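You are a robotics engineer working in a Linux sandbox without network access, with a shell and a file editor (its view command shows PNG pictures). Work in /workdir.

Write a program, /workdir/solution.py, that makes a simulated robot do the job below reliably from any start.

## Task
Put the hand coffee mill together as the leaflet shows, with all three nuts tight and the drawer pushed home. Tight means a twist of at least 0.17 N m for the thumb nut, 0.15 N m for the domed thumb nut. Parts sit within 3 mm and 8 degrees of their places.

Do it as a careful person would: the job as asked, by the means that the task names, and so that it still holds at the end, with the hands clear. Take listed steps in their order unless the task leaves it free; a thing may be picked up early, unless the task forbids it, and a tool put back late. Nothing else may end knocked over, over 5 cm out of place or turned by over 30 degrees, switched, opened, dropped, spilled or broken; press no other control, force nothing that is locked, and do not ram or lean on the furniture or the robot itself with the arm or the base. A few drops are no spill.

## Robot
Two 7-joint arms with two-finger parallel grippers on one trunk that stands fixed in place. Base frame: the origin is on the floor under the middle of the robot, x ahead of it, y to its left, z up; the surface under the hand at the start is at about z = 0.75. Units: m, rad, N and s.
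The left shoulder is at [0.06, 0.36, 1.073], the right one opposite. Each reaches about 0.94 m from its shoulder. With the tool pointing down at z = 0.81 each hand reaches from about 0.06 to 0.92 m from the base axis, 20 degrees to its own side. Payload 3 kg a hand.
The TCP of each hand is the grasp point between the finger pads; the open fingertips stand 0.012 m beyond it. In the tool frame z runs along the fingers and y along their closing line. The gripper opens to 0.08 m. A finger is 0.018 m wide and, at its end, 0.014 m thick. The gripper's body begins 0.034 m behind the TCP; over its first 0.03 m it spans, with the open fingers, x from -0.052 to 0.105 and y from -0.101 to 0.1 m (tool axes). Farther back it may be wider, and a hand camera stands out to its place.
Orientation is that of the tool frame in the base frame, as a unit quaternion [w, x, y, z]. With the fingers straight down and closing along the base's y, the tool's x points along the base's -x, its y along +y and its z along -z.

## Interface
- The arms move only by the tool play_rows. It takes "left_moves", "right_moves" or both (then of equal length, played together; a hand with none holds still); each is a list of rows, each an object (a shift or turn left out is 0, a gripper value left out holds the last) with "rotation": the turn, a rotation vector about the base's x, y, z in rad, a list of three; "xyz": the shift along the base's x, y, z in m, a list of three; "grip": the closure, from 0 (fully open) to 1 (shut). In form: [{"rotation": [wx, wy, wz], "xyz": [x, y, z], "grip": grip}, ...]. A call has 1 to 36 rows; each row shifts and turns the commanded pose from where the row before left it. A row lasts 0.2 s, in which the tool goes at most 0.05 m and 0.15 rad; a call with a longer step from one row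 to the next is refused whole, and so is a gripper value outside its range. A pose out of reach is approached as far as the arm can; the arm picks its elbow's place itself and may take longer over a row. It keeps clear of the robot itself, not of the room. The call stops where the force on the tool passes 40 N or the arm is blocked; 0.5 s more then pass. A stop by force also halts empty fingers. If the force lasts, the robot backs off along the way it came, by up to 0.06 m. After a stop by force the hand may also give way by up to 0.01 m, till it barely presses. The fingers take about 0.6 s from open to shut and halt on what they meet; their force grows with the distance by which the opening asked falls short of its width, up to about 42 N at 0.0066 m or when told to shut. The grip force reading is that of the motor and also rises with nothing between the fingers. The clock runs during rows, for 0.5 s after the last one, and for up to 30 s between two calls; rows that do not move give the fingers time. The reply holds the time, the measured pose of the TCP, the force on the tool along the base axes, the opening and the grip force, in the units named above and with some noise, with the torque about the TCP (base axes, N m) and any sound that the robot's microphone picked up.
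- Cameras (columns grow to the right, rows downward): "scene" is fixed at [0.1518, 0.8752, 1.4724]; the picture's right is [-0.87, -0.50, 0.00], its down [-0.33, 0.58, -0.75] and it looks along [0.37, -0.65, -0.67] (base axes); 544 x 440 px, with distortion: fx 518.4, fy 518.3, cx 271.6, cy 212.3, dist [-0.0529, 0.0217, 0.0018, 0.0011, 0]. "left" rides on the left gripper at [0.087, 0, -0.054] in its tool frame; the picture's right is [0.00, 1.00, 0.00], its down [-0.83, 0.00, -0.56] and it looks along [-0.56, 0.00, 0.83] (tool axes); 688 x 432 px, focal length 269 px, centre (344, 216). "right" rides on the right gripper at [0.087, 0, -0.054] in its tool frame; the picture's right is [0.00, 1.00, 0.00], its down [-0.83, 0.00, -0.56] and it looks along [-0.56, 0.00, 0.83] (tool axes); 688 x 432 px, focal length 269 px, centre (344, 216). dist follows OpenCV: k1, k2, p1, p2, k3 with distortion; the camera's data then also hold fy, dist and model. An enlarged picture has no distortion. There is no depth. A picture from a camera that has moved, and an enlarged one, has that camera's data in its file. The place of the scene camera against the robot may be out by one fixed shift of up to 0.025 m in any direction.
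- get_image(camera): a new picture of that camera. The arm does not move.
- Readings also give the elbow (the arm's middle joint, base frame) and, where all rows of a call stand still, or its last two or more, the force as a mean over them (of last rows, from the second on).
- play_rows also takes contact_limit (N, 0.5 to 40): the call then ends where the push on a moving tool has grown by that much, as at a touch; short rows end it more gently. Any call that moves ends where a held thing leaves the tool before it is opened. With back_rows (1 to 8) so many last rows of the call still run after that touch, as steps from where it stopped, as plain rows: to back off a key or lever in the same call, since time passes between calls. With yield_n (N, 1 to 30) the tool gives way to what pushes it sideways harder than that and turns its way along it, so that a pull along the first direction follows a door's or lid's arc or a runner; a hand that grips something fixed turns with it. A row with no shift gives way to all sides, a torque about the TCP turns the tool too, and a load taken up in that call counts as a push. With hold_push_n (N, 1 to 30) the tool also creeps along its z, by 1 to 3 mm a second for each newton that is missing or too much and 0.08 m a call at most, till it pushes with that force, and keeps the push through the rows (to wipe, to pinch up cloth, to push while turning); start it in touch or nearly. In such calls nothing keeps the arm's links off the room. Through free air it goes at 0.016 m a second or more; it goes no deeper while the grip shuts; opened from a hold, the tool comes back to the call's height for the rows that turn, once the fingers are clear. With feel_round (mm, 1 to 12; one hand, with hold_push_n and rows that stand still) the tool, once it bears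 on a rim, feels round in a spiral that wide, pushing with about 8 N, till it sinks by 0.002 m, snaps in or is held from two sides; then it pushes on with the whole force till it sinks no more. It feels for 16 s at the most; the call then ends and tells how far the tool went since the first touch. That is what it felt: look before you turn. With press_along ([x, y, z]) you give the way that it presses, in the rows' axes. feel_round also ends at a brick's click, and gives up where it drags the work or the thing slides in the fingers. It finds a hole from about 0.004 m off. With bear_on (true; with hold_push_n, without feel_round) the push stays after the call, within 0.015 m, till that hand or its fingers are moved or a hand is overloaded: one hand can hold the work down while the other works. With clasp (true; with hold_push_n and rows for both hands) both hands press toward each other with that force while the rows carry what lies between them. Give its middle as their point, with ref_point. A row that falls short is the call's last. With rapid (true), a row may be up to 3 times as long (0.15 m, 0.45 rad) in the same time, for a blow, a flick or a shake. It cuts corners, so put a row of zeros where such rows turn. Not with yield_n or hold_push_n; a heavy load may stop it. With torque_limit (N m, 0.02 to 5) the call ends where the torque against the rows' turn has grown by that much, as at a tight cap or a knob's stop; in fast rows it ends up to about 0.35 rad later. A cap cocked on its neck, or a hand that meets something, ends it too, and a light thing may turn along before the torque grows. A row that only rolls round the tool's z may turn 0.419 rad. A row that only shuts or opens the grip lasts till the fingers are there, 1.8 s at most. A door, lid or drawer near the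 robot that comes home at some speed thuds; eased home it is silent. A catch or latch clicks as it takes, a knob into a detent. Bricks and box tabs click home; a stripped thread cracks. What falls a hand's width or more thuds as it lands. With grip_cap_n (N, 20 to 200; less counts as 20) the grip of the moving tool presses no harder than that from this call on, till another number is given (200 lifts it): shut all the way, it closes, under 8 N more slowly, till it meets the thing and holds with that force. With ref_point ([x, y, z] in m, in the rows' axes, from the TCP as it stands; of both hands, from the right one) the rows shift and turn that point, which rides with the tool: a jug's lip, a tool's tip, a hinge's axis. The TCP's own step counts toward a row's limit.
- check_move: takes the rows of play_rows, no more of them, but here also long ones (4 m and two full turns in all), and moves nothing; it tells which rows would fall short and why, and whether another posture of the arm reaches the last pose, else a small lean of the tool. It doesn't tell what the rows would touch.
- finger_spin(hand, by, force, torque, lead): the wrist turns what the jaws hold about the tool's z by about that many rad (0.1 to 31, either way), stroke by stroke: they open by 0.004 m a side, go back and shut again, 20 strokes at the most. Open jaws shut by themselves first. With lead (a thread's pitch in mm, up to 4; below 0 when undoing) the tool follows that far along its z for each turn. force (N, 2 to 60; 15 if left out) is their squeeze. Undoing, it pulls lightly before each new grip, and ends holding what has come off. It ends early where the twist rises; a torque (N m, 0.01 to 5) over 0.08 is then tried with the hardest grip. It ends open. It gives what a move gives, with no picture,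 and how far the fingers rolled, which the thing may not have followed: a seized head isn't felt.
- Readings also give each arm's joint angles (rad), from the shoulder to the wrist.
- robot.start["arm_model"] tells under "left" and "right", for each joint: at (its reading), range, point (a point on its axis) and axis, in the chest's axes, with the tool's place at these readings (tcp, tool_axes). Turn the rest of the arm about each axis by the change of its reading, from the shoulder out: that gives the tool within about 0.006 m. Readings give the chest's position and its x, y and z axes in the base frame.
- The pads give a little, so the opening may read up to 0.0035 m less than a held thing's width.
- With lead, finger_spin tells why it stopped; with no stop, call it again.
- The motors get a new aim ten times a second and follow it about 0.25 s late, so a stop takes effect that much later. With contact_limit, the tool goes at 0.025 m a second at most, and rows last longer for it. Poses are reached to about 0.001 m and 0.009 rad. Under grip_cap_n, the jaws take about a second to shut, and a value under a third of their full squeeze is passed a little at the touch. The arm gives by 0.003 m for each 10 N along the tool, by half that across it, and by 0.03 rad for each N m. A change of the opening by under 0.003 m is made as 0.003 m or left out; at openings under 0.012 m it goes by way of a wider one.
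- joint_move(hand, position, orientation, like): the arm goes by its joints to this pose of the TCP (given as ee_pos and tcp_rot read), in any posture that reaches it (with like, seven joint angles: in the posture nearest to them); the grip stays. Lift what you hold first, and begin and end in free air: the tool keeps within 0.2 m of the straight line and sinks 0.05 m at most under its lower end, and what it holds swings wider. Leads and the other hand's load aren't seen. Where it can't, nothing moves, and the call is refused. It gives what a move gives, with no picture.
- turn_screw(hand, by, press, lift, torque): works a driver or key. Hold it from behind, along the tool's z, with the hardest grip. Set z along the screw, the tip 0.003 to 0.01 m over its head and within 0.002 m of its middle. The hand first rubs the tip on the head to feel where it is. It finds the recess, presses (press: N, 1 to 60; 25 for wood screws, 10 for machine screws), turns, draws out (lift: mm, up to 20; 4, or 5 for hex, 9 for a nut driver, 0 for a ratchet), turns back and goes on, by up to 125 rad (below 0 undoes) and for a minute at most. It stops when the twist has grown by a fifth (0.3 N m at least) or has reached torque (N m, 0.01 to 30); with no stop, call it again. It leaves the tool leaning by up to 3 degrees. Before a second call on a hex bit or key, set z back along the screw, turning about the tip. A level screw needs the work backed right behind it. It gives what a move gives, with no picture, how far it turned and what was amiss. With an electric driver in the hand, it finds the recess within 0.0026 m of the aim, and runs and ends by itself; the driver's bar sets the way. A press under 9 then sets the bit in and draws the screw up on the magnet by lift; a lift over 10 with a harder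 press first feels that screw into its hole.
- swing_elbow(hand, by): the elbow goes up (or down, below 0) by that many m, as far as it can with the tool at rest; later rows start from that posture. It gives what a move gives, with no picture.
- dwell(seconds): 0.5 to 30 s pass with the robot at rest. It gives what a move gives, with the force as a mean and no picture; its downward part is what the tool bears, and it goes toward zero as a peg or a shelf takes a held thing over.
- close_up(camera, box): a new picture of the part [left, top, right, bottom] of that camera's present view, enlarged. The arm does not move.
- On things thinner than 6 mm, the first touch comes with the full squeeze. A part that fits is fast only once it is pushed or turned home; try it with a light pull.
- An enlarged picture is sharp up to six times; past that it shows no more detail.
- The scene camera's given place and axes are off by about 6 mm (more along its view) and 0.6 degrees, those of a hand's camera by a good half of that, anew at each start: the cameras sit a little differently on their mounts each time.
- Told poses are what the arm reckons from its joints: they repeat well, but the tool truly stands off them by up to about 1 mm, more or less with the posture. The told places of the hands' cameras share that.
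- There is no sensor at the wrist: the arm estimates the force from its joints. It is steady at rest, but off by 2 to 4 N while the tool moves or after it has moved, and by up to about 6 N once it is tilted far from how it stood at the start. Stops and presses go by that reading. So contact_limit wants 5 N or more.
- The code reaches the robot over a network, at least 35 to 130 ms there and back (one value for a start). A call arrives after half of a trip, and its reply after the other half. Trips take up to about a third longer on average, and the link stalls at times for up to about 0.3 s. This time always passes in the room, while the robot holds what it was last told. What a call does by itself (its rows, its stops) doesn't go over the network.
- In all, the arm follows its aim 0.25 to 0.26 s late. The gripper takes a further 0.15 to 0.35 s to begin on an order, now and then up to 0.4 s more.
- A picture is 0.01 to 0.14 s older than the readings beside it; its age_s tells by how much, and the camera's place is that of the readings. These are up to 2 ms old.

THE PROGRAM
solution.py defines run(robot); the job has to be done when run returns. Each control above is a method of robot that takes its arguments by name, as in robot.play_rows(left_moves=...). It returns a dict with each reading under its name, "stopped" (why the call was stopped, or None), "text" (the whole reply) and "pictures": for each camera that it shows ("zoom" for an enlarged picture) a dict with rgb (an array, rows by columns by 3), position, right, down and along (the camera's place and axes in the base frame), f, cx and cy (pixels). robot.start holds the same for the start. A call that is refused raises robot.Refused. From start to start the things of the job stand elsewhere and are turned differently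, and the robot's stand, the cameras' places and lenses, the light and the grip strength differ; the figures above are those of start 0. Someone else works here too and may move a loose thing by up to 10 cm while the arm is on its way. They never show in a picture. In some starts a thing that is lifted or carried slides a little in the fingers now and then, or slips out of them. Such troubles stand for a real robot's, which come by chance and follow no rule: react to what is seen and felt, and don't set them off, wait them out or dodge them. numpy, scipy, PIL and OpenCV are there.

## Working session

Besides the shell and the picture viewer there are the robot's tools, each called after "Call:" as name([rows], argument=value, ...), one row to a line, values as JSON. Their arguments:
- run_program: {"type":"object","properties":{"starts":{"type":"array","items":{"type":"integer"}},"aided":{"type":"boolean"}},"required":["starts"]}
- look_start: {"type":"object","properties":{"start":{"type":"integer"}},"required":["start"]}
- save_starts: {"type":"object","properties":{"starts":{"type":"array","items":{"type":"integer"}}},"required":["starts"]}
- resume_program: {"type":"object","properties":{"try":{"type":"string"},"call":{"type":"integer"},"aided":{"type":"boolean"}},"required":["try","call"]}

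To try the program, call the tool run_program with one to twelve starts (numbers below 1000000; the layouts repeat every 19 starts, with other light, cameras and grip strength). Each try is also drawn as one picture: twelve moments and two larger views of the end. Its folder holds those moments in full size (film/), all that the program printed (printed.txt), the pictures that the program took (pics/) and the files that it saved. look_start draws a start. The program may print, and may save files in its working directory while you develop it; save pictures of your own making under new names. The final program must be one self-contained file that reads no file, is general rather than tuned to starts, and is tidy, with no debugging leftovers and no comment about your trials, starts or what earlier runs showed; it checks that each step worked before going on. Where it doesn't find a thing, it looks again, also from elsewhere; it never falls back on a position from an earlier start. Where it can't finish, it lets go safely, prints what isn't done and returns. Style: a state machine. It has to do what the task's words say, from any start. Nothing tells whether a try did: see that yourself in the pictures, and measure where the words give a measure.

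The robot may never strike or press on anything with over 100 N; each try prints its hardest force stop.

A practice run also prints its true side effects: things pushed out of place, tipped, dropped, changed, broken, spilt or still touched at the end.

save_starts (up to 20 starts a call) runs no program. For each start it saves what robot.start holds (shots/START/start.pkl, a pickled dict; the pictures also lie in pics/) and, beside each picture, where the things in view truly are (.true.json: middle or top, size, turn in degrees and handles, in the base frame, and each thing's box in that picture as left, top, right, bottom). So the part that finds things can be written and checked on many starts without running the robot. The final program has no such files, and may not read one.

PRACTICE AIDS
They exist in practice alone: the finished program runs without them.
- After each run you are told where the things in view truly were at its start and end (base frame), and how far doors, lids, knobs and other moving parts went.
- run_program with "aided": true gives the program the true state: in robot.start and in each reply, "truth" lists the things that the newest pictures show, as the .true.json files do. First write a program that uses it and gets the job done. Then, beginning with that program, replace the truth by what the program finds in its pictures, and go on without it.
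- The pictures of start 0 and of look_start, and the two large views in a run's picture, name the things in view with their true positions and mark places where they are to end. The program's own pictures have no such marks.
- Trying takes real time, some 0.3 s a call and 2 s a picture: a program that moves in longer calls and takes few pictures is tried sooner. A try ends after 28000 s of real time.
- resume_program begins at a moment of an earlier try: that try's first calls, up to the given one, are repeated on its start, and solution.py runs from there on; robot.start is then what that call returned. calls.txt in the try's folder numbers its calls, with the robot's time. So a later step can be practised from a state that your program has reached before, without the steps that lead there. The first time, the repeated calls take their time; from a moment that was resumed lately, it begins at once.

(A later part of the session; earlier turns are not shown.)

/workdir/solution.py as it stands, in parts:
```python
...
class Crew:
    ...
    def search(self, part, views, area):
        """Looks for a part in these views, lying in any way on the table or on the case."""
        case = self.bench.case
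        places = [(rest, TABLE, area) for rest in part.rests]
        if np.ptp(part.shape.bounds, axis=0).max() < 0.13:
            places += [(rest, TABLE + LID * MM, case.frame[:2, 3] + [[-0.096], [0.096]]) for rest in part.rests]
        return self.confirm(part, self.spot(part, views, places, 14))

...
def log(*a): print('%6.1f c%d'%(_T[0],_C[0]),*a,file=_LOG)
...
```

```bash
cd /workdir; awk '/TIGHTEN/{f=1} f' runs/020_start39/log.txt | cut -c1-170 | head -60; du -sh runs
```

```text
 234.7 c177 TIGHTEN first thumb nut
 238.9 c179    fit d039 sight_case case met 0.82 d [-0.1 -0.   0.2] [-0.  -0.1  0.1] [704.0 236.0 750.2] y-173.4 t0.1
 238.9 c180    fit d040 sight first met 0.80 d [-0.1 -0.1  0.1] [-0.1  0.  -0. ] rel [58.2 58.2 97.7] y173.4 t0.1
 241.4 c182    feel short 0.5 F [0.5, 1.0, 1.0] side [-0.2  0.4  0.5]
 253.4 c187    fit d041 sight_case case met 0.78 d [ 0.6 -0.3  0.4] [-0.  -0.1  0.1] [704.7 235.8 750.4] y-173.3 t0.1
 253.4 c188    fit d042 sight first met 0.83 d [ 0.  -0.2 -0.7] [-0.2  0.  -0. ] rel [58.1 58.3 97.0] y173.3 t0.3
 265.1 c193    fit d043 sight_case case met 0.78 d [0.5 0.2 0.6] [-0.  -0.1  0.4] [705.1 235.9 750.6] y-172.9 t0.1
 265.1 c194    fit d044 sight first met 0.82 d [-0.  -0.3 -0.9] [-0.1 -0.  -0. ] rel [58.2 58.4 96.1] y172.9 t0.2
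 278.2 c199    fit d045 sight_case case met 0.74 d [ 0.4 -0.2  0.2] [ 0.  -0.2  0.3] [705.6 235.8 750.2] y-172.6 t0.2
 278.2 c200    fit d046 sight first met 0.81 d [-0.2 -0.3 -0.6] [-0.1 -0.  -0. ] rel [58.3 58.4 95.5] y172.6 t0.2
 290.9 c205    fit d047 sight_case case met 0.72 d [ 0.2 -0.7  0.3] [ 0.  -0.1  0.2] [705.8 235.1 750.3] y-172.3 t0.1
 290.9 c206    fit d048 sight first met 0.82 d [ 0.2 -0.1 -0.4] [-0.3  0.1  0. ] rel [58.0 58.2 95.1] y172.3 t0.4
 302.6 c211    fit d049 sight_case case met 0.75 d [ 0.8  0.1 -0. ] [ 0.  -0.1  0.3] [706.6 235.2 750.0] y-172.0 t0.1
 302.6 c212    fit d050 sight first met 0.82 d [-0.  -0.2 -0.7] [-0.2  0.   0. ] rel [58.1 58.3 94.4] y172.0 t0.3
 314.5 c217    fit d051 sight_case case met 0.73 d [-0.5 -0.5  0.4] [-0.  -0.1  0.4] [706.0 234.7 750.4] y-171.7 t0.1
 314.5 c218    fit d052 sight first met 0.82 d [ 0.2 -0.1 -0.9] [-0.3  0.1  0. ] rel [57.9 58.3 93.5] y171.7 t0.3
 327.6 c223    fit d053 sight_case case met 0.72 d [0.4 0.3 0.4] [-0.  -0.1  0.2] [706.4 235.0 750.4] y-171.4 t0.1
 327.6 c224    fit d054 sight first met 0.82 d [-0.  -0.2 -0.9] [-0.2  0.   0. ] rel [58.2 58.2 92.6] y171.4 t0.2
 333.2 c229    fit d055 sight_case case met 0.73 d [0.8 0.1 0. ] [ 0.  -0.2 -0.1] [707.2 235.1 750.0] y-171.5 t0.2
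 333.2 c230    fit d056 sight first met 0.81 d [-0.1 -0.3 -0.1] [-0.1 -0.1 -0. ] rel [58.3 58.4 92.5] y171.5 t0.2
 343.4 c234    call finger_spin 7.4s None 1.1 q [0.52, 0.52, -0.22, 1.92, 0.16, 0.71, 0.6]
 355.6 c239    call finger_spin 7.5s None 1.1 q [0.44, 0.52, -0.14, 1.91, 0.1, 0.72, 0.64]
 367.7 c244    call finger_spin 7.4s None 1.1 q [0.4, 0.52, -0.09, 1.92, 0.07, 0.71, 0.67]
 379.8 c249    call finger_spin 7.4s None 1.1 q [0.39, 0.52, -0.09, 1.92, 0.07, 0.71, 0.67]
 393.2 c254    call finger_spin 8.7s None 1.1 q [0.39, 0.52, -0.08, 1.92, 0.06, 0.71, 0.67]
 395.5 c256    fit d057 sight_case case met 0.72 d [-0.3 -0.4  0.6] [-0.  -0.1  0.5] [707.0 234.6 750.6] y-171.0 t0.1
 395.5 c257    fit d058 sight first met 0.81 d [-0.2 -0.1 -1.1] [-0.2 -0.1 -0. ] rel [58.3 58.1 91.4] y171.0 t0.2
 413.7 c261    call finger_spin 15.6s None 1.1 q [0.38, 0.52, -0.08, 1.91, 0.06, 0.71, 0.69]
 433.6 c266    call finger_spin 15.3s None 1.1 q [0.38, 0.52, -0.07, 1.92, 0.05, 0.7, 0.7]
 454.2 c271    call finger_spin 15.8s None 1.1 q [0.37, 0.52, -0.06, 1.92, 0.05, 0.71, 0.69]
 474.0 c276    call finger_spin 15.0s None 1.1 q [0.37, 0.52, -0.06, 1.91, 0.05, 0.71, 0.69]
 493.6 c281    call finger_spin 15.0s None 1.1 q [0.36, 0.52, -0.05, 1.92, 0.05, 0.7, 0.68]
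 495.9 c283    fit d059 sight_case case met 0.75 d [ 0.9 -0.3  0.3] [-0.  -0.1  0.2] [707.9 234.3 750.3] y-170.7 t0.1
 495.9 c284    fit d060 sight first met 0.81 d [ 0.  -0.2  0.1] [-0.1  0.1  0. ] rel [58.1 58.3 91.5] y170.7 t0.2
 514.1 c288    call finger_spin 15.6s None 1.1 q [0.37, 0.52, -0.06, 1.91, 0.04, 0.71, 0.7]
 526.2 c291    call finger_spin 9.0s None 1.1 q [0.36, 0.52, -0.05, 1.91, 0.03, 0.7, 0.68]
 539.5 c296    call finger_spin 8.7s None 1.1 q [0.35, 0.52, -0.05, 1.91, 0.04, 0.71, 0.69]
 552.8 c301    call finger_spin 8.6s None 1.1 q [0.35, 0.52, -0.04, 1.91, 0.03, 0.71, 0.69]
 573.9 c306    call finger_spin 16.4s None 1.1 q [0.35, 0.52, -0.04, 1.91, 0.03, 0.7, 0.7]
 576.3 c308    fit d061 sight_case case met 0.75 d [ 0.6 -0.4  0.3] [-0.  -0.1  0.3] [708.5 233.9 750.3] y-170.5 t0.1
 576.3 c309    fit d062 sight first met 0.82 d [ 0.  -0.1  0.1] [-0.1  0.  -0. ] rel [58.1 58.2 91.6] y170.5 t0.2
 587.9 c313    call finger_spin 9.0s None 1.1 q [0.35, 0.53, -0.04, 1.91, 0.03, 0.7, 0.69]
 601.2 c318    call finger_spin 8.6s None 1.1 q [0.34, 0.53, -0.04, 1.9, 0.03, 0.71, 0.69]
 621.8 c323    call finger_spin 15.9s None 1.1 q [0.35, 0.52, -0.04, 1.91, 0.02, 0.7, 0.72]
 642.0 c328    call finger_spin 15.6s None 1.1 q [0.35, 0.53, -0.04, 1.91, 0.03, 0.7, 0.72]
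 655.1 c333    call finger_spin 8.6s None 1.1 q [0.34, 0.52, -0.03, 1.91, 0.02, 0.71, 0.7]
 657.5 c335    fit d063 sight_case case met 0.77 d [ 0.1 -0.2  0.4] [-0.  -0.1  0.2] [708.7 233.7 750.4] y-170.3 t0.1
 657.5 c336    fit d064 sight first met 0.81 d [ 0.1 -0.   0. ] [-0.2  0.   0. ] rel [58.0 58.2 91.6] y170.3 t0.2
 668.7 c340    call finger_spin 8.7s None 1.1 q [0.34, 0.53, -0.03, 1.9, 0.02, 0.72, 0.69]
 679.8 c342    call finger_spin 8.7s None 1.1 q [0.34, 0.53, -0.03, 1.91, 0.02, 0.7, 0.7]
 693.1 c347    call finger_spin 8.7s None 1.1 q [0.34, 0.53, -0.03, 1.9, 0.02, 0.71, 0.69]
 706.4 c352    call finger_spin 8.7s None 1.1 q [0.34, 0.53, -0.03, 1.91, 0.02, 0.71, 0.7]
 719.7 c357    call finger_spin 8.7s None 1.1 q [0.34, 0.53, -0.03, 1.9, 0.02, 0.72, 0.69]
 722.1 c359    fit d065 sight_case case met 0.78 d [ 0.5 -0.4  0.3] [-0.  -0.1  0.2] [709.2 233.3 750.3] y-170.1 t0.1
 722.1 c360    fit d066 sight first met 0.81 d [0.1 0.  0. ] [-0.2  0.1  0. ] rel [58.0 58.1 91.6] y170.1 t0.3
 733.3 c364    call finger_spin 8.7s None 1.1 q [0.34, 0.52, -0.03, 1.91, 0.02, 0.7, 0.7]
 747.0 c369    call finger_spin 8.9s None 1.1 q [0.33, 0.53, -0.02, 1.9, 0.03, 0.71, 0.68]
 758.9 c372    call finger_spin 8.7s None 1.1 q [0.34, 0.53, -0.03, 1.9, 0.02, 0.7, 0.7]
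 772.2 c377    call finger_spin 8.7s None 1.1 q [0.34, 0.53, -0.02, 1.9, 0.02, 0.72, 0.7]
 785.8 c382    call finger_spin 9.0s None 1.1 q [0.34, 0.53, -0.03, 1.9, 0.02, 0.71, 0.7]
1.7G	runs
```

```bash
cd /workdir; grep -n "finger_spin" dev/x*.py dev/lib0.py | cut -c1-260; grep -l "torque asked" runs/0[01]*/printed.txt runs/0[01]*/log.txt 2>/dev/null; for f in $(grep -l "torque asked" runs/0[01]*/printed.txt); do echo $f; grep -E "spin|torque" $f | cut -c1-220 | tail -12; done; grep -h finger_spin runs/020_start*/log.txt | awk '{print $6,$7,$8,$9,$10,$11,$12}' | cut -c1-30 | sed 's/q .*//' | sort | uniq -c | sort -rn | head
```

```text
dev/x2.py:18:    r=a.call('finger_spin',hand='left',by=0.6,force=15,lead=1.0); print(r['text']); state(a,'spin'); print('heading',heading_of(a.tool))
dev/x2.py:22:        r=a.call('finger_spin',hand='left',by=3.0,force=15,lead=1.0); print(r['text']); state(a,'spin'); print('heading',heading_of(a.tool))
runs/007_start0/printed.txt
runs/009_start0/printed.txt
runs/007_start0/printed.txt
   spin t 127.8 p [0.564, 0.2119, 0.866] F [-0.1, -0.8, 1.1] M [-0.05, 0.03, -0.12] open 0.0378 0.2 q [-0.39, 0.35, 0.65, 2.3, -0.35, 0.6, -1.38] | None {'fingers rolled': 0.297, 'strokes': 1}
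   strokes t 196.8 p [0.5637, 0.2106, 0.8668] F [1.2, 0.5, 1.9] M [-0.03, 0.22, 0.18] open 0.0332 0.0 q [-0.34, 0.33, 0.61, 2.3, -0.35, 0.59, 0.38] | stopped in row 31 (left hand): the torque grew by the amount asked; th
   strokes t 218.4 p [0.5638, 0.2109, 0.8646] F [0.3, -0.3, 0.6] M [0.22, 0.26, 0.02] open 0.0242 20.2 q [-0.19, 0.31, 0.46, 2.31, -0.24, 0.57, 1.12] | stopped in row 5 (left hand): the torque grew by the amount asked; t
   strokes t 225.7 p [0.5634, 0.2108, 0.8638] F [-0.4, 1.1, 0.9] M [-0.05, -0.02, -0.01] open 0.0242 20.4 q [-0.0, 0.29, 0.28, 2.31, -0.14, 0.56, 2.02] | stopped in row 2 (left hand): the torque grew by the amount asked;
   strokes t 238.6 p [0.5635, 0.2099, 0.8642] F [-2.0, -0.1, 1.2] M [0.0, -0.27, -0.01] open 0.0242 8.5 q [0.04, 0.28, 0.24, 2.31, -0.13, 0.55, 2.04] | stopped in row 25 (left hand): the torque grew by the amount asked; 
   strokes t 258.7 p [0.5638, 0.2105, 0.863] F [-1.3, 0.3, 1.9] M [-0.05, -0.14, 0.05] open 0.0238 19.1 q [-0.05, 0.3, 0.33, 2.31, -0.18, 0.56, 1.35] | stopped in row 5 (left hand): the torque grew by the amount asked; t
   spin t 277.8 p [0.563, 0.2094, 0.8628] F [-0.6, 0.8, 0.7] M [-0.06, -0.04, 0.17] open 0.0378 0.1 q [0.04, 0.29, 0.25, 2.31, -0.13, 0.56, 1.67] | the twist at the wrist rose to the torque asked for {'fingers rolled': 0
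stopped: the twist at the wrist rose to the torque asked for
runs/009_start0/printed.txt
   spin t 349.8 p [0.5634, 0.2103, 0.8619] F [-0.7, 0.5, 0.8] M [-0.07, -0.04, 0.06] open 0.0374 0.2 q [0.03, 0.29, 0.25, 2.31, -0.14, 0.55, 1.42] | the twist at the wrist rose to the torque asked for {'fingers rolled': 
   spin t 359.1 p [0.5633, 0.2103, 0.8617] F [-0.3, 0.0, 1.4] M [0.09, 0.09, 0.08] open 0.0374 0.1 q [0.1, 0.29, 0.18, 2.31, -0.1, 0.55, 0.86] | None {'fingers rolled': 0.995, 'strokes': 1}
   spin t 367.9 p [0.5631, 0.2104, 0.862] F [-0.4, -0.3, 2.3] M [0.31, 0.05, 0.04] open 0.0374 0.1 q [0.16, 0.28, 0.12, 2.31, -0.06, 0.55, 0.83] | None {'fingers rolled': 0.995, 'strokes': 1}
   3315 None 1.1 
     34 the twist at the wrist rose to
      2 None 1.082 
```

```bash
cd /workdir; grep -n -B3 -A3 "finger_spin" runs/007_start0/solution.py | tail -30 | cut -c1-220; echo; grep -n -B3 -A3 "finger_spin" runs/009_start0/solution.py | tail -22 | cut -c1-220; grep -E "spin|nut" runs/009_start0/printed.txt | cut -c1-60,130-330 | tail; grep -h "rose to" runs/020_start*/log.txt | cut -c1-130 | head -12; for s in 39 40 41 42 43 44; do python3 - <<E
import re,collections
L=[l for l in open('runs/020_start$s/log.txt') if 'finger_spin' in l]
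print($s,collections.Counter(round(float(re.search(r'spin ([\d.]+)s',l)[1])/2)*2 for l in L), sum('rose' in l for l in L))
E
done
```

```text
787-    state(a,'start'); print(inverse(x.P['case'])@a.tool@x.held[1]); print('heading',heading_of(a.tool))
788-    a.go(shifted(a.tool,-Z*.012),stride=.002,contact_limit=6); state(a,'down'); print(fmt(inverse(x.P['case'])@a.tool@x.held[1]))
789-    x.inhand('down')
790:    r=a.call('finger_spin',hand='left',by=0.6,force=15,lead=1.0); print(r['text']); state(a,'spin'); print('heading',heading_of(a.tool))
791-    x.P['nut0']=a.tool@x.held[1]; x.held=None
792-    x.check('nut0')
793-    for k in range(3):
794:        r=a.call('finger_spin',hand='left',by=3.0,force=15,lead=1.0); print(r['text']); state(a,'spin'); print('heading',heading_of(a.tool))
795-        x.check('nut0'); tr(a.call('get_image',camera='scene'),'thumb nut')
796-import time
797-def run(robot):
798-    x=resume(robot,'/workdir/runs/005_start0/st.pk',0); a=x.a
799-    a.go(shifted(a.tool,-Z*.012),stride=.002,contact_limit=6); state(a,'down')
800-    x.inhand('down')
801:    r=a.call('finger_spin',hand='left',by=0.3,force=15,lead=1.0); state(a,'spin')
802-    x.P['nut0']=a.tool@x.held[1]; x.held=None; x.on.append('nut0')
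803-    p=a.tool[:3,3].copy()
804-    a.shift(Z*.07)
--
821-    pickle.dump((x.P,x.held,x.on,a.mount),open('st.pk','wb'))
822-    for k in range(8):
823-        a.settle(centre())
824:        r=a.call('finger_spin',hand='left',by=1.2,force=15,lead=1.0,torque=.25); state(a,'spin'); print(r['text'].split('chest axes')[1])
825-        tr(a.call('get_image',camera='scene'),'thumb nut')
826-        if r['stopped'] or r['fingers rolled']<1.1: break

787-    state(a,'start'); print(inverse(x.P['case'])@a.tool@x.held[1]); print('heading',heading_of(a.tool))
788-    a.go(shifted(a.tool,-Z*.012),stride=.002,contact_limit=6); state(a,'down'); print(fmt(inverse(x.P['case'])@a.tool@x.held[1]))
789-    x.inhand('down')
790:    r=a.call('finger_spin',hand='left',by=0.6,force=15,lead=1.0); print(r['text']); state(a,'spin'); print('heading',heading_of(a.tool))
791-    x.P['nut0']=a.tool@x.held[1]; x.held=None
792-    x.check('nut0')
793-    for k in range(3):
794:        r=a.call('finger_spin',hand='left',by=3.0,force=15,lead=1.0); print(r['text']); state(a,'spin'); print('heading',heading_of(a.tool))
795-        x.check('nut0'); tr(a.call('get_image',camera='scene'),'thumb nut')
796-import time
797-def ty(r): return [(t['yaw']) for t in r['truth'] if t['name']=='mill case' or (t['name']=='thumb nut' and t['centre'][2]>.8)]
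--
809-    for k in range(4): steps('grip -',-.04,8)
810-    a.grip(.033); a.play([{'rotation':[0,0,.32]}]*4)
811-    for k in range(3):
812:        r=a.call('finger_spin',hand='left',by=1.0,force=60,torque=.3*(k+1)); state(a,'spin'); print(ty(a.call('get_image',camera='left')))
813-        a.go(stance(a.tool[:3,3],1.5))
814-    a.go(stance(a.tool[:3,3],.3))
815-    a.grip(0)
   spin t 349.8 p [0.5634, 0.2103, 0.8619] F [-0.7, 0.5, 0.80.14, 0.55, 1.42] | the twist at the wrist rose to the torque asked for {'fingers rolled': 0.035, 'strokes': 2}
   spin t 359.1 p [0.5633, 0.2103, 0.8617] F [-0.3, 0.0, 1.4, 0.55, 0.86] | None {'fingers rolled': 0.995, 'strokes': 1}
   spin t 367.9 p [0.5631, 0.2104, 0.862] F [-0.4, -0.3, 2.306, 0.55, 0.83] | None {'fingers rolled': 0.995, 'strokes': 1}
1125.4 c785    call finger_spin 15.0s the twist at the wrist rose to the torque asked for 0.908 q [0.5, 0.42, -0.1, 2.1, 0.07, 0.6
1185.0 c807    call finger_spin 15.0s the twist at the wrist rose to the torque asked for 0.908 q [0.5, 0.42, -0.11, 2.1, 0.08, 0.
2097.3 c1144    call finger_spin 23.2s the twist at the wrist rose to the torque asked for 0.995 q [0.36, 0.38, 0.04, 2.15, -0.02,
3165.5 c1485    call finger_spin 15.3s the twist at the wrist rose to the torque asked for 0.873 q [0.4, 0.36, 0.0, 2.18, -0.01, 0
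3224.3 c1507    call finger_spin 13.7s the twist at the wrist rose to the torque asked for 0.297 q [0.49, 0.37, -0.08, 2.18, 0.05,
4720.0 c2066    call finger_spin 12.2s the twist at the wrist rose to the torque asked for 0.017 q [0.53, 0.33, -0.11, 2.24, 0.06,
4735.3 c2071    call finger_spin 12.1s the twist at the wrist rose to the torque asked for 0.035 q [0.52, 0.33, -0.1, 2.24, 0.08, 
5040.3 c2206    call finger_spin 13.1s the twist at the wrist rose to the torque asked for 0.297 q [-0.16, 0.61, 0.38, 1.82, -0.32
5676.2 c2449    call finger_spin 12.2s the twist at the wrist rose to the torque asked for 0.035 q [-0.11, 0.59, 0.33, 1.83, -0.27
8281.8 c3288    call finger_spin 14.4s the twist at the wrist rose to the torque asked for 0.768 q [-0.25, 0.6, 0.45, 1.87, -0.37,
8422.6 c3342    call finger_spin 12.7s the twist at the wrist rose to the torque asked for 0.192 q [-0.17, 0.58, 0.37, 1.87, -0.29
3468.9 c1425    call finger_spin 15.6s the twist at the wrist rose to the torque asked for 0.873 q [-0.07, -0.04, 0.0, 2.8, -0.0, 
39 Counter({8: 409, 10: 31, 16: 10}) 0
40 Counter({8: 509, 16: 134, 10: 48, 14: 4, 12: 4, 24: 3, 18: 2}) 11
41 Counter({8: 355, 16: 26, 10: 24}) 1
42 Counter({8: 240, 10: 168, 16: 40, 24: 1, 18: 1}) 3
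43 Counter({8: 605, 16: 30, 10: 29, 14: 3}) 6
44 Counter({8: 517, 16: 87, 14: 52, 10: 18, 12: 1}) 13
```

```bash
cd /workdir; sed -n '/^import time/,$p' runs/009_start0/solution.py | cut -c1-260; cut -c1-200 runs/009_start0/printed.txt | sed 's/ q \[[^]]*\]//' | head -60
```

```text
import time
def ty(r): return [(t['yaw']) for t in r['truth'] if t['name']=='mill case' or (t['name']=='thumb nut' and t['centre'][2]>.8)]
def run(robot):
    x=resume(robot,'/workdir/runs/007_start0/st.pk',0); a=x.a
    def steps(tag,d,n):
        h0=heading_of(a.tool); M=[];L=[];O=[]
        for k in range(n):
            a.play([{'rotation':[0,0,d]}]); r=a.reading
            M.append(r['left_wrist_torque'][2]); L.append(round(1000*(heading_of(a.tool)-h0-d*(k+1)))); O.append(round(a.opening*1000,1))
        print(tag,'Mz',M,'mean %.3f'%np.mean(M),'\n   lag',L,'\n   open',O,'F',r['left_ft_force'],ty(a.call('get_image',camera='left')))
    a.call('dwell',seconds=.5)
    steps('free -',-.04,15); steps('free +',.04,15)
    a.grip(0)
    for k in range(4): steps('grip -',-.04,8)
    a.grip(.033); a.play([{'rotation':[0,0,.32]}]*4)
    for k in range(3):
        r=a.call('finger_spin',hand='left',by=1.0,force=60,torque=.3*(k+1)); state(a,'spin'); print(ty(a.call('get_image',camera='left')))
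        a.go(stance(a.tool[:3,3],1.5))
    a.go(stance(a.tool[:3,3],.3))
    a.grip(0)
    for k in range(3): steps('grip +',.04,6)
    a.grip(.033)
free - Mz [-0.21, 0.0, -0.01, 0.03, 0.11, -0.11, 0.0, -0.04, 0.01, 0.05, -0.08, 0.07, -0.02, 0.1, 0.15] mean 0.003 
   lag [0, 1, 2, -3, -3, 2, 1, 0, 2, 2, 0, 0, 1, 0, 4] 
   open [37.8, 37.8, 37.8, 37.8, 37.8, 37.8, 37.8, 37.8, 37.8, 37.8, 37.8, 37.8, 37.8, 37.8, 37.8] F [-2.1, 0.1, 1.9] [-2.0, 150.0]
free + Mz [-0.06, 0.02, -0.11, -0.01, -0.06, -0.07, 0.12, 0.03, 0.16, 0.02, 0.09, -0.04, -0.18, 0.18, 0.1] mean 0.013 
   lag [-3, -5, -6, -4, -5, -4, -6, -7, -2, -7, -6, -9, -8, -9, -2] 
   open [37.8, 37.8, 37.8, 37.8, 37.8, 37.8, 37.8, 37.8, 37.8, 37.8, 37.8, 37.8, 37.8, 37.8, 37.8] F [-0.9, 1.1, 0.8] [-2.0, 150.0]
grip - Mz [0.3, 0.22, 0.18, 0.47, 0.54, 0.56, 0.38, 0.39] mean 0.380 
   lag [8, 7, 8, 7, 11, 12, 11, 7] 
   open [23.5, 23.5, 23.5, 23.5, 23.5, 23.5, 23.5, 23.8] F [-3.2, 2.4, 0.0] [-2.0, 139.0]
grip - Mz [0.18, 0.34, 0.2, 0.23, 0.11, 0.19, 0.13, 0.19] mean 0.196 
   lag [2, -2, 5, -2, -1, 0, -4, -9] 
   open [24.0, 24.0, 24.0, 24.0, 24.0, 24.0, 23.8, 23.5] F [-6.0, 2.0, 0.4] [-2.0, 139.0]
grip - Mz [0.04, 0.21, 0.5, 0.39, 0.28, 0.28, 0.26, 0.29] mean 0.281 
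   lag [5, 11, 11, 16, 13, 14, 9, 10] 
   open [23.5, 23.5, 23.5, 23.5, 23.5, 23.8, 24.0, 24.0] F [-2.0, 3.6, 1.1] [-2.0, 137.0]
grip - Mz [0.2, 0.26, 0.17, 0.03, 0.2, 0.09, 0.06, 0.06] mean 0.134 
   lag [-2, -3, -1, -3, -9, -9, -2, 0] 
   open [24.0, 24.0, 24.0, 24.0, 23.8, 23.5, 23.5, 23.5] F [-0.5, -0.9, 1.4] [-2.0, 136.0]
   spin t 349.8 p [0.5634, 0.2103, 0.8619] F [-0.7, 0.5, 0.8] M [-0.07, -0.04, 0.06] open 0.0374 0.2 | the twist at the wrist rose to the torque asked for
[-2.0, 136.0]
   spin t 359.1 p [0.5633, 0.2103, 0.8617] F [-0.3, 0.0, 1.4] M [0.09, 0.09, 0.08] open 0.0374 0.1 | None {'fingers rolled': 0.995, 'strokes': 1}
[-2.0, 135.0]
   spin t 367.9 p [0.5631, 0.2104, 0.862] F [-0.4, -0.3, 2.3] M [0.31, 0.05, 0.04] open 0.0374 0.1 | None {'fingers rolled': 0.995, 'strokes': 1}
[-2.0, 135.0]
grip + Mz [-0.2, -0.15, -0.15, 0.04, -0.07, -0.3] mean -0.138 
   lag [-9, -5, -8, -5, -8, -9] 
   open [24.0, 23.8, 23.5, 23.5, 23.5, 23.5] F [-1.1, 0.5, 1.3] [-2.0, 135.0]
grip + Mz [-0.4, -0.32, -0.16, -0.38, -0.36, -0.18] mean -0.300 
   lag [-9, -5, -7, -9, -4, -6] 
   open [23.5, 23.5, 23.5, 23.5, 23.5, 23.5] F [1.3, 1.9, 2.3] [-2.0, 145.0]
grip + Mz [-0.21, -0.19, -0.16, -0.13, -0.16, -0.07] mean -0.153 
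   lag [2, 10, 5, 5, 3, 7] 
   open [23.5, 23.5, 23.5, 23.5, 23.5, 23.5] F [1.1, 1.5, 0.5] [-2.0, 159.0]
```

```bash
cd /workdir; ls dev; wc -l dev/*.py | tail -40; cat dev/build.sh; cat dev/z_debug.py
```

```text
a_geom.py
b_fit.py
build.sh
c_parts.py
d_arm.py
dim2.py
dim3.py
dimfit.py
e_find.py
f_plan.py
g_crew.py
h_job.py
lay.py
lib0.py
mock.py
mont.py
mosaic.py
mount0.npy
off.py
rect.py
sv.py
t1.py
t10.py
t11.py
t12.py
t13.py
t14.py
t2.py
t3.py
t4.py
t5.py
t6.py
t7.py
t8.py
t9.py
tv.py
x1.py
x2.py
x3.py
x4.py
x5.py
z_debug.py
   178 dev/b_fit.py
   180 dev/c_parts.py
   301 dev/d_arm.py
    92 dev/dim2.py
    36 dev/dim3.py
    75 dev/dimfit.py
   158 dev/e_find.py
   424 dev/f_plan.py
   312 dev/g_crew.py
   365 dev/h_job.py
    30 dev/lay.py
    50 dev/lib0.py
    84 dev/mock.py
    13 dev/mont.py
    14 dev/mosaic.py
    26 dev/off.py
    40 dev/rect.py
     8 dev/sv.py
    17 dev/t1.py
     8 dev/t10.py
     6 dev/t11.py
     9 dev/t12.py
     8 dev/t13.py
    18 dev/t14.py
    23 dev/t2.py
    26 dev/t3.py
    22 dev/t4.py
    16 dev/t5.py
    30 dev/t6.py
    16 dev/t7.py
     7 dev/t8.py
    27 dev/t9.py
    16 dev/tv.py
   105 dev/x1.py
    23 dev/x2.py
    47 dev/x3.py
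    16 dev/x4.py
    16 dev/x5.py
    93 dev/z_debug.py
  3155 total
#!/bin/sh
cd /workdir/dev && cat a_geom.py b_fit.py e_find.py c_parts.py d_arm.py f_plan.py g_crew.py h_job.py $1 > ../solution.py && python3 -m py_compile ../solution.py && rm -rf ../__pycache__


# ---- development only
import pickle, time, traceback, sys
_LOG=open('log.txt','w',buffering=1); _N=[0]; _T=[0.0]; _C=[0]; _J=[None]; _TAG=['']
def log(*a): print('%6.1f c%d'%(_T[0],_C[0]),*a,file=_LOG)
def fmt(T): return '[%.1f %.1f %.1f] y%.1f t%.1f'%(*(T[:3,3]/MM),math.degrees(yaw_of(T)),math.degrees(tilt_of(T)))
def _draw(placed,tag):
    ims={}
    for view,shape,rel in placed:
        if id(view) not in ims: ims[id(view)]=(255*(view.rgb[:,:,::-1]/255.)**0.7).astype(np.uint8).copy()
        im=ims[id(view)]; t=Trace(view,shape,rel,0.6*MM)
        if len(t.points):
            m=t.likeness(np.zeros(len(t.points)),0.2*MM)[0].max(1)
            for (u,v),k in zip(t.pixels,m): cv2.circle(im,(int(u*16),int(v*16)),12,(0,255,0) if k>0.4 else (0,0,255),-1,cv2.LINE_AA,4)
    for k,im in enumerate(ims.values()): cv2.imwrite('d%03d_%s%d.jpg'%(_N[0],tag,k),im,[1,80])
    _N[0]+=1
def _name(shape):
    j=_J[0]; return next((p.name.split()[0] for p in j.bench.parts if p.shape is shape),'square')
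_locate=locate
def locate(shapes,views,guess,leeway,reach):
    f,m=_locate(shapes,views,guess,leeway,reach); who=sys._getframe(1).f_code.co_name
    if who not in('spot','<listcomp>','sight_square'):
        b=_J[0].bench; n=_name(shapes[0]); rel=inverse(b.case.frame)@f
        log('   fit d%03d'%_N[0],who,n,'met %.2f'%m,'d',((f[:3,3]-guess[:3,3])/MM).round(1),np.degrees(turn_between(guess,f)).round(1),fmt(f) if n=='case' or np.linalg.norm(rel[:2,3])>.2 else 'rel '+fmt(rel))
        _draw(laid(shapes,views,f),n)
    elif who=='sight_square': _J[0]._sq=(views,shapes); _J[0]._sqm=getattr(_J[0],'_sqm',[])[-3:]+[round(m,2)]
    return f,m
def _after(cls,name,fn):
    old=getattr(cls,name)
    def new(self,*a,**k):
        r=old(self,*a,**k); fn(self,r,*a,**k); return r
    setattr(cls,name,new)
def _sq(c,r,arm):
    f=c.bench.spindle.frame@pose(Z*SQUARE*MM); log('   square d%03d'%_N[0],_J[0]._sqm,fmt(inverse(c.bench.case.frame)@f)); _draw(laid(_J[0]._sq[1],_J[0]._sq[0],f),'square')
_after(Crew,'sight_square',_sq)
def _spot(c,r,part,views,*a):
    white=c.bench.left.white
    log('   spot',part.name,' | '.join('%.2f %s'%(s,fmt(f)) for s,f in r[:(5 if part.tint is None else 3)]),'tint',[np.round(t,2).tolist() for t in [v.tint(part.shape,r[0][1],white) for v in views] if t is not None][:2] if r else '')
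_after(Crew,'spot',_spot)
def _cal(c,r,arm,views,*a):
    P=laid([c.bench.case.shape],views,c.bench.case.frame)
    log('   calib',arm.side,(arm.mount[:3,3]/MM).round(2),turn_between(np.eye(4),arm.mount).round(4),'met %.2f'%support(P),fmt(c.bench.case.frame))
_after(Crew,'calibrate',_cal)
def _ori(c,r,views):
    f=c.bench.case.frame; F=[f@pose(yaw=k*math.pi/2) for k in range(4)]
    log('   orient',fmt(f),'tops',[round(float(support(laid([c.bench.case.shape],views,g))),2) for g in F[:2]],'fronts',[round((matches(laid([c.opening],views,g))-.3).sum()) for g in F])
_after(Crew,'orient_case',_ori)
_after(Arm,'feel',lambda a,r,t,*x:log('   feel short %.1f'%(r/MM),'F',a.reading[a.side+'_ft_force'],'side',((a.tool[:3,3]-t[:3,3])/MM).round(1)))
_after(Arm,'grip',lambda a,r,o:log('   grip %.1f'%(a.opening/MM)))
_follow=Arm.follow
def follow(a,poses,*x,**k):
    tr=a.track(poses) if len(poses)>6 else None; _follow(a,poses,*x,**k)
    if tr and (np.abs(tr[-1]-a.joints).max()>.15): log('   track',tr[-1].round(2),'real',a.joints.round(2))
Arm.follow=follow
_call=Arm.call
def _tour(c,r,steps):
    if len(steps)>1: pickle.dump(([[dict(rgb=cv2.imencode('.png',v.rgb)[1],told=v.told,f=v.f,centre=v.centre) for v in g] for g in r],_J[0]._start.get('truth')),open('tour.pk','wb'))
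_after(Crew,'tour',_tour)
def call(self,name,**k):
    _C[0]+=1; t0=_T[0]
    try: r=getattr(self.robot,name)(**k)
    except self.robot.Refused as e: log('   REFUSED',name,e); raise Setback(f'{name} was refused: {e}')
    _T[0]=r.get('t',_T[0])
    if r.get('stopped') or name in('joint_move','swing_elbow','finger_spin'): log('   call',name,'%.1fs'%(_T[0]-t0),r.get('stopped'),r.get('fingers rolled',''),'q',np.round(r.get(self.side+'_joint angles',[]),2).tolist())
    if f'{self.side}_ee_pos' in r: self.reading=r
    if 'left the tool' in (r.get('stopped') or ''): raise Dropped('the part slipped out of the fingers')
    return r
Arm.call=call
def _wrap(name):
    old=getattr(Job,name)
    def new(self):
        t0=time.process_time(); m=self.move
        log(name.upper(),self.step.name)
        _save(self,name)
        try: r=old(self)
        except Setback as e: log('  SETBACK',e); raise
        if name=='plan' and r is State.GRASP:
            m=self.move; t=m.hold.part.frame@m.hold.grip; g=m.goal@m.hold.grip
            log('  move',m.hold.arm.side,m.hold.part.name,'at',fmt(m.hold.part.frame),'h%.1f>%.1f lean %.2f>%.2f'%(heading_of(t),heading_of(g),math.atan2(t[2,0],-t[2,2]),math.atan2(g[2,0],-g[2,2])),'fit' if m.fitting else 'to '+fmt(m.goal),'cpu %.1f'%(time.process_time()-t0))
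        return r
    setattr(Job,name,new)
def _save(j,name):
    if name=='plan':
        b=j.bench
        pickle.dump(dict(fixed=b.fixed.astype(np.float32),parts=[(p.frame,p.known,p.mounted,p.done,p.spoilt) for p in b.parts],arms=[(a.mount,a.calibrated,{k:v for k,v in a.reading.items() if k not in('pictures','truth')}) for a in b.arms],start=None),open('st%03d.pk'%_C[0],'wb'))
for _s in State:
    if _s is not State.END: _wrap(_s.name.lower())
def run(robot):
    j=_J[0]=Job(robot); j._start=robot.start; pickle.dump(robot.start,open('start.pk','wb'))
    try: j.run()
    except Exception: log(traceback.format_exc()); print(traceback.format_exc()[-600:])
    log('END cpu %.0f'%time.process_time())
```

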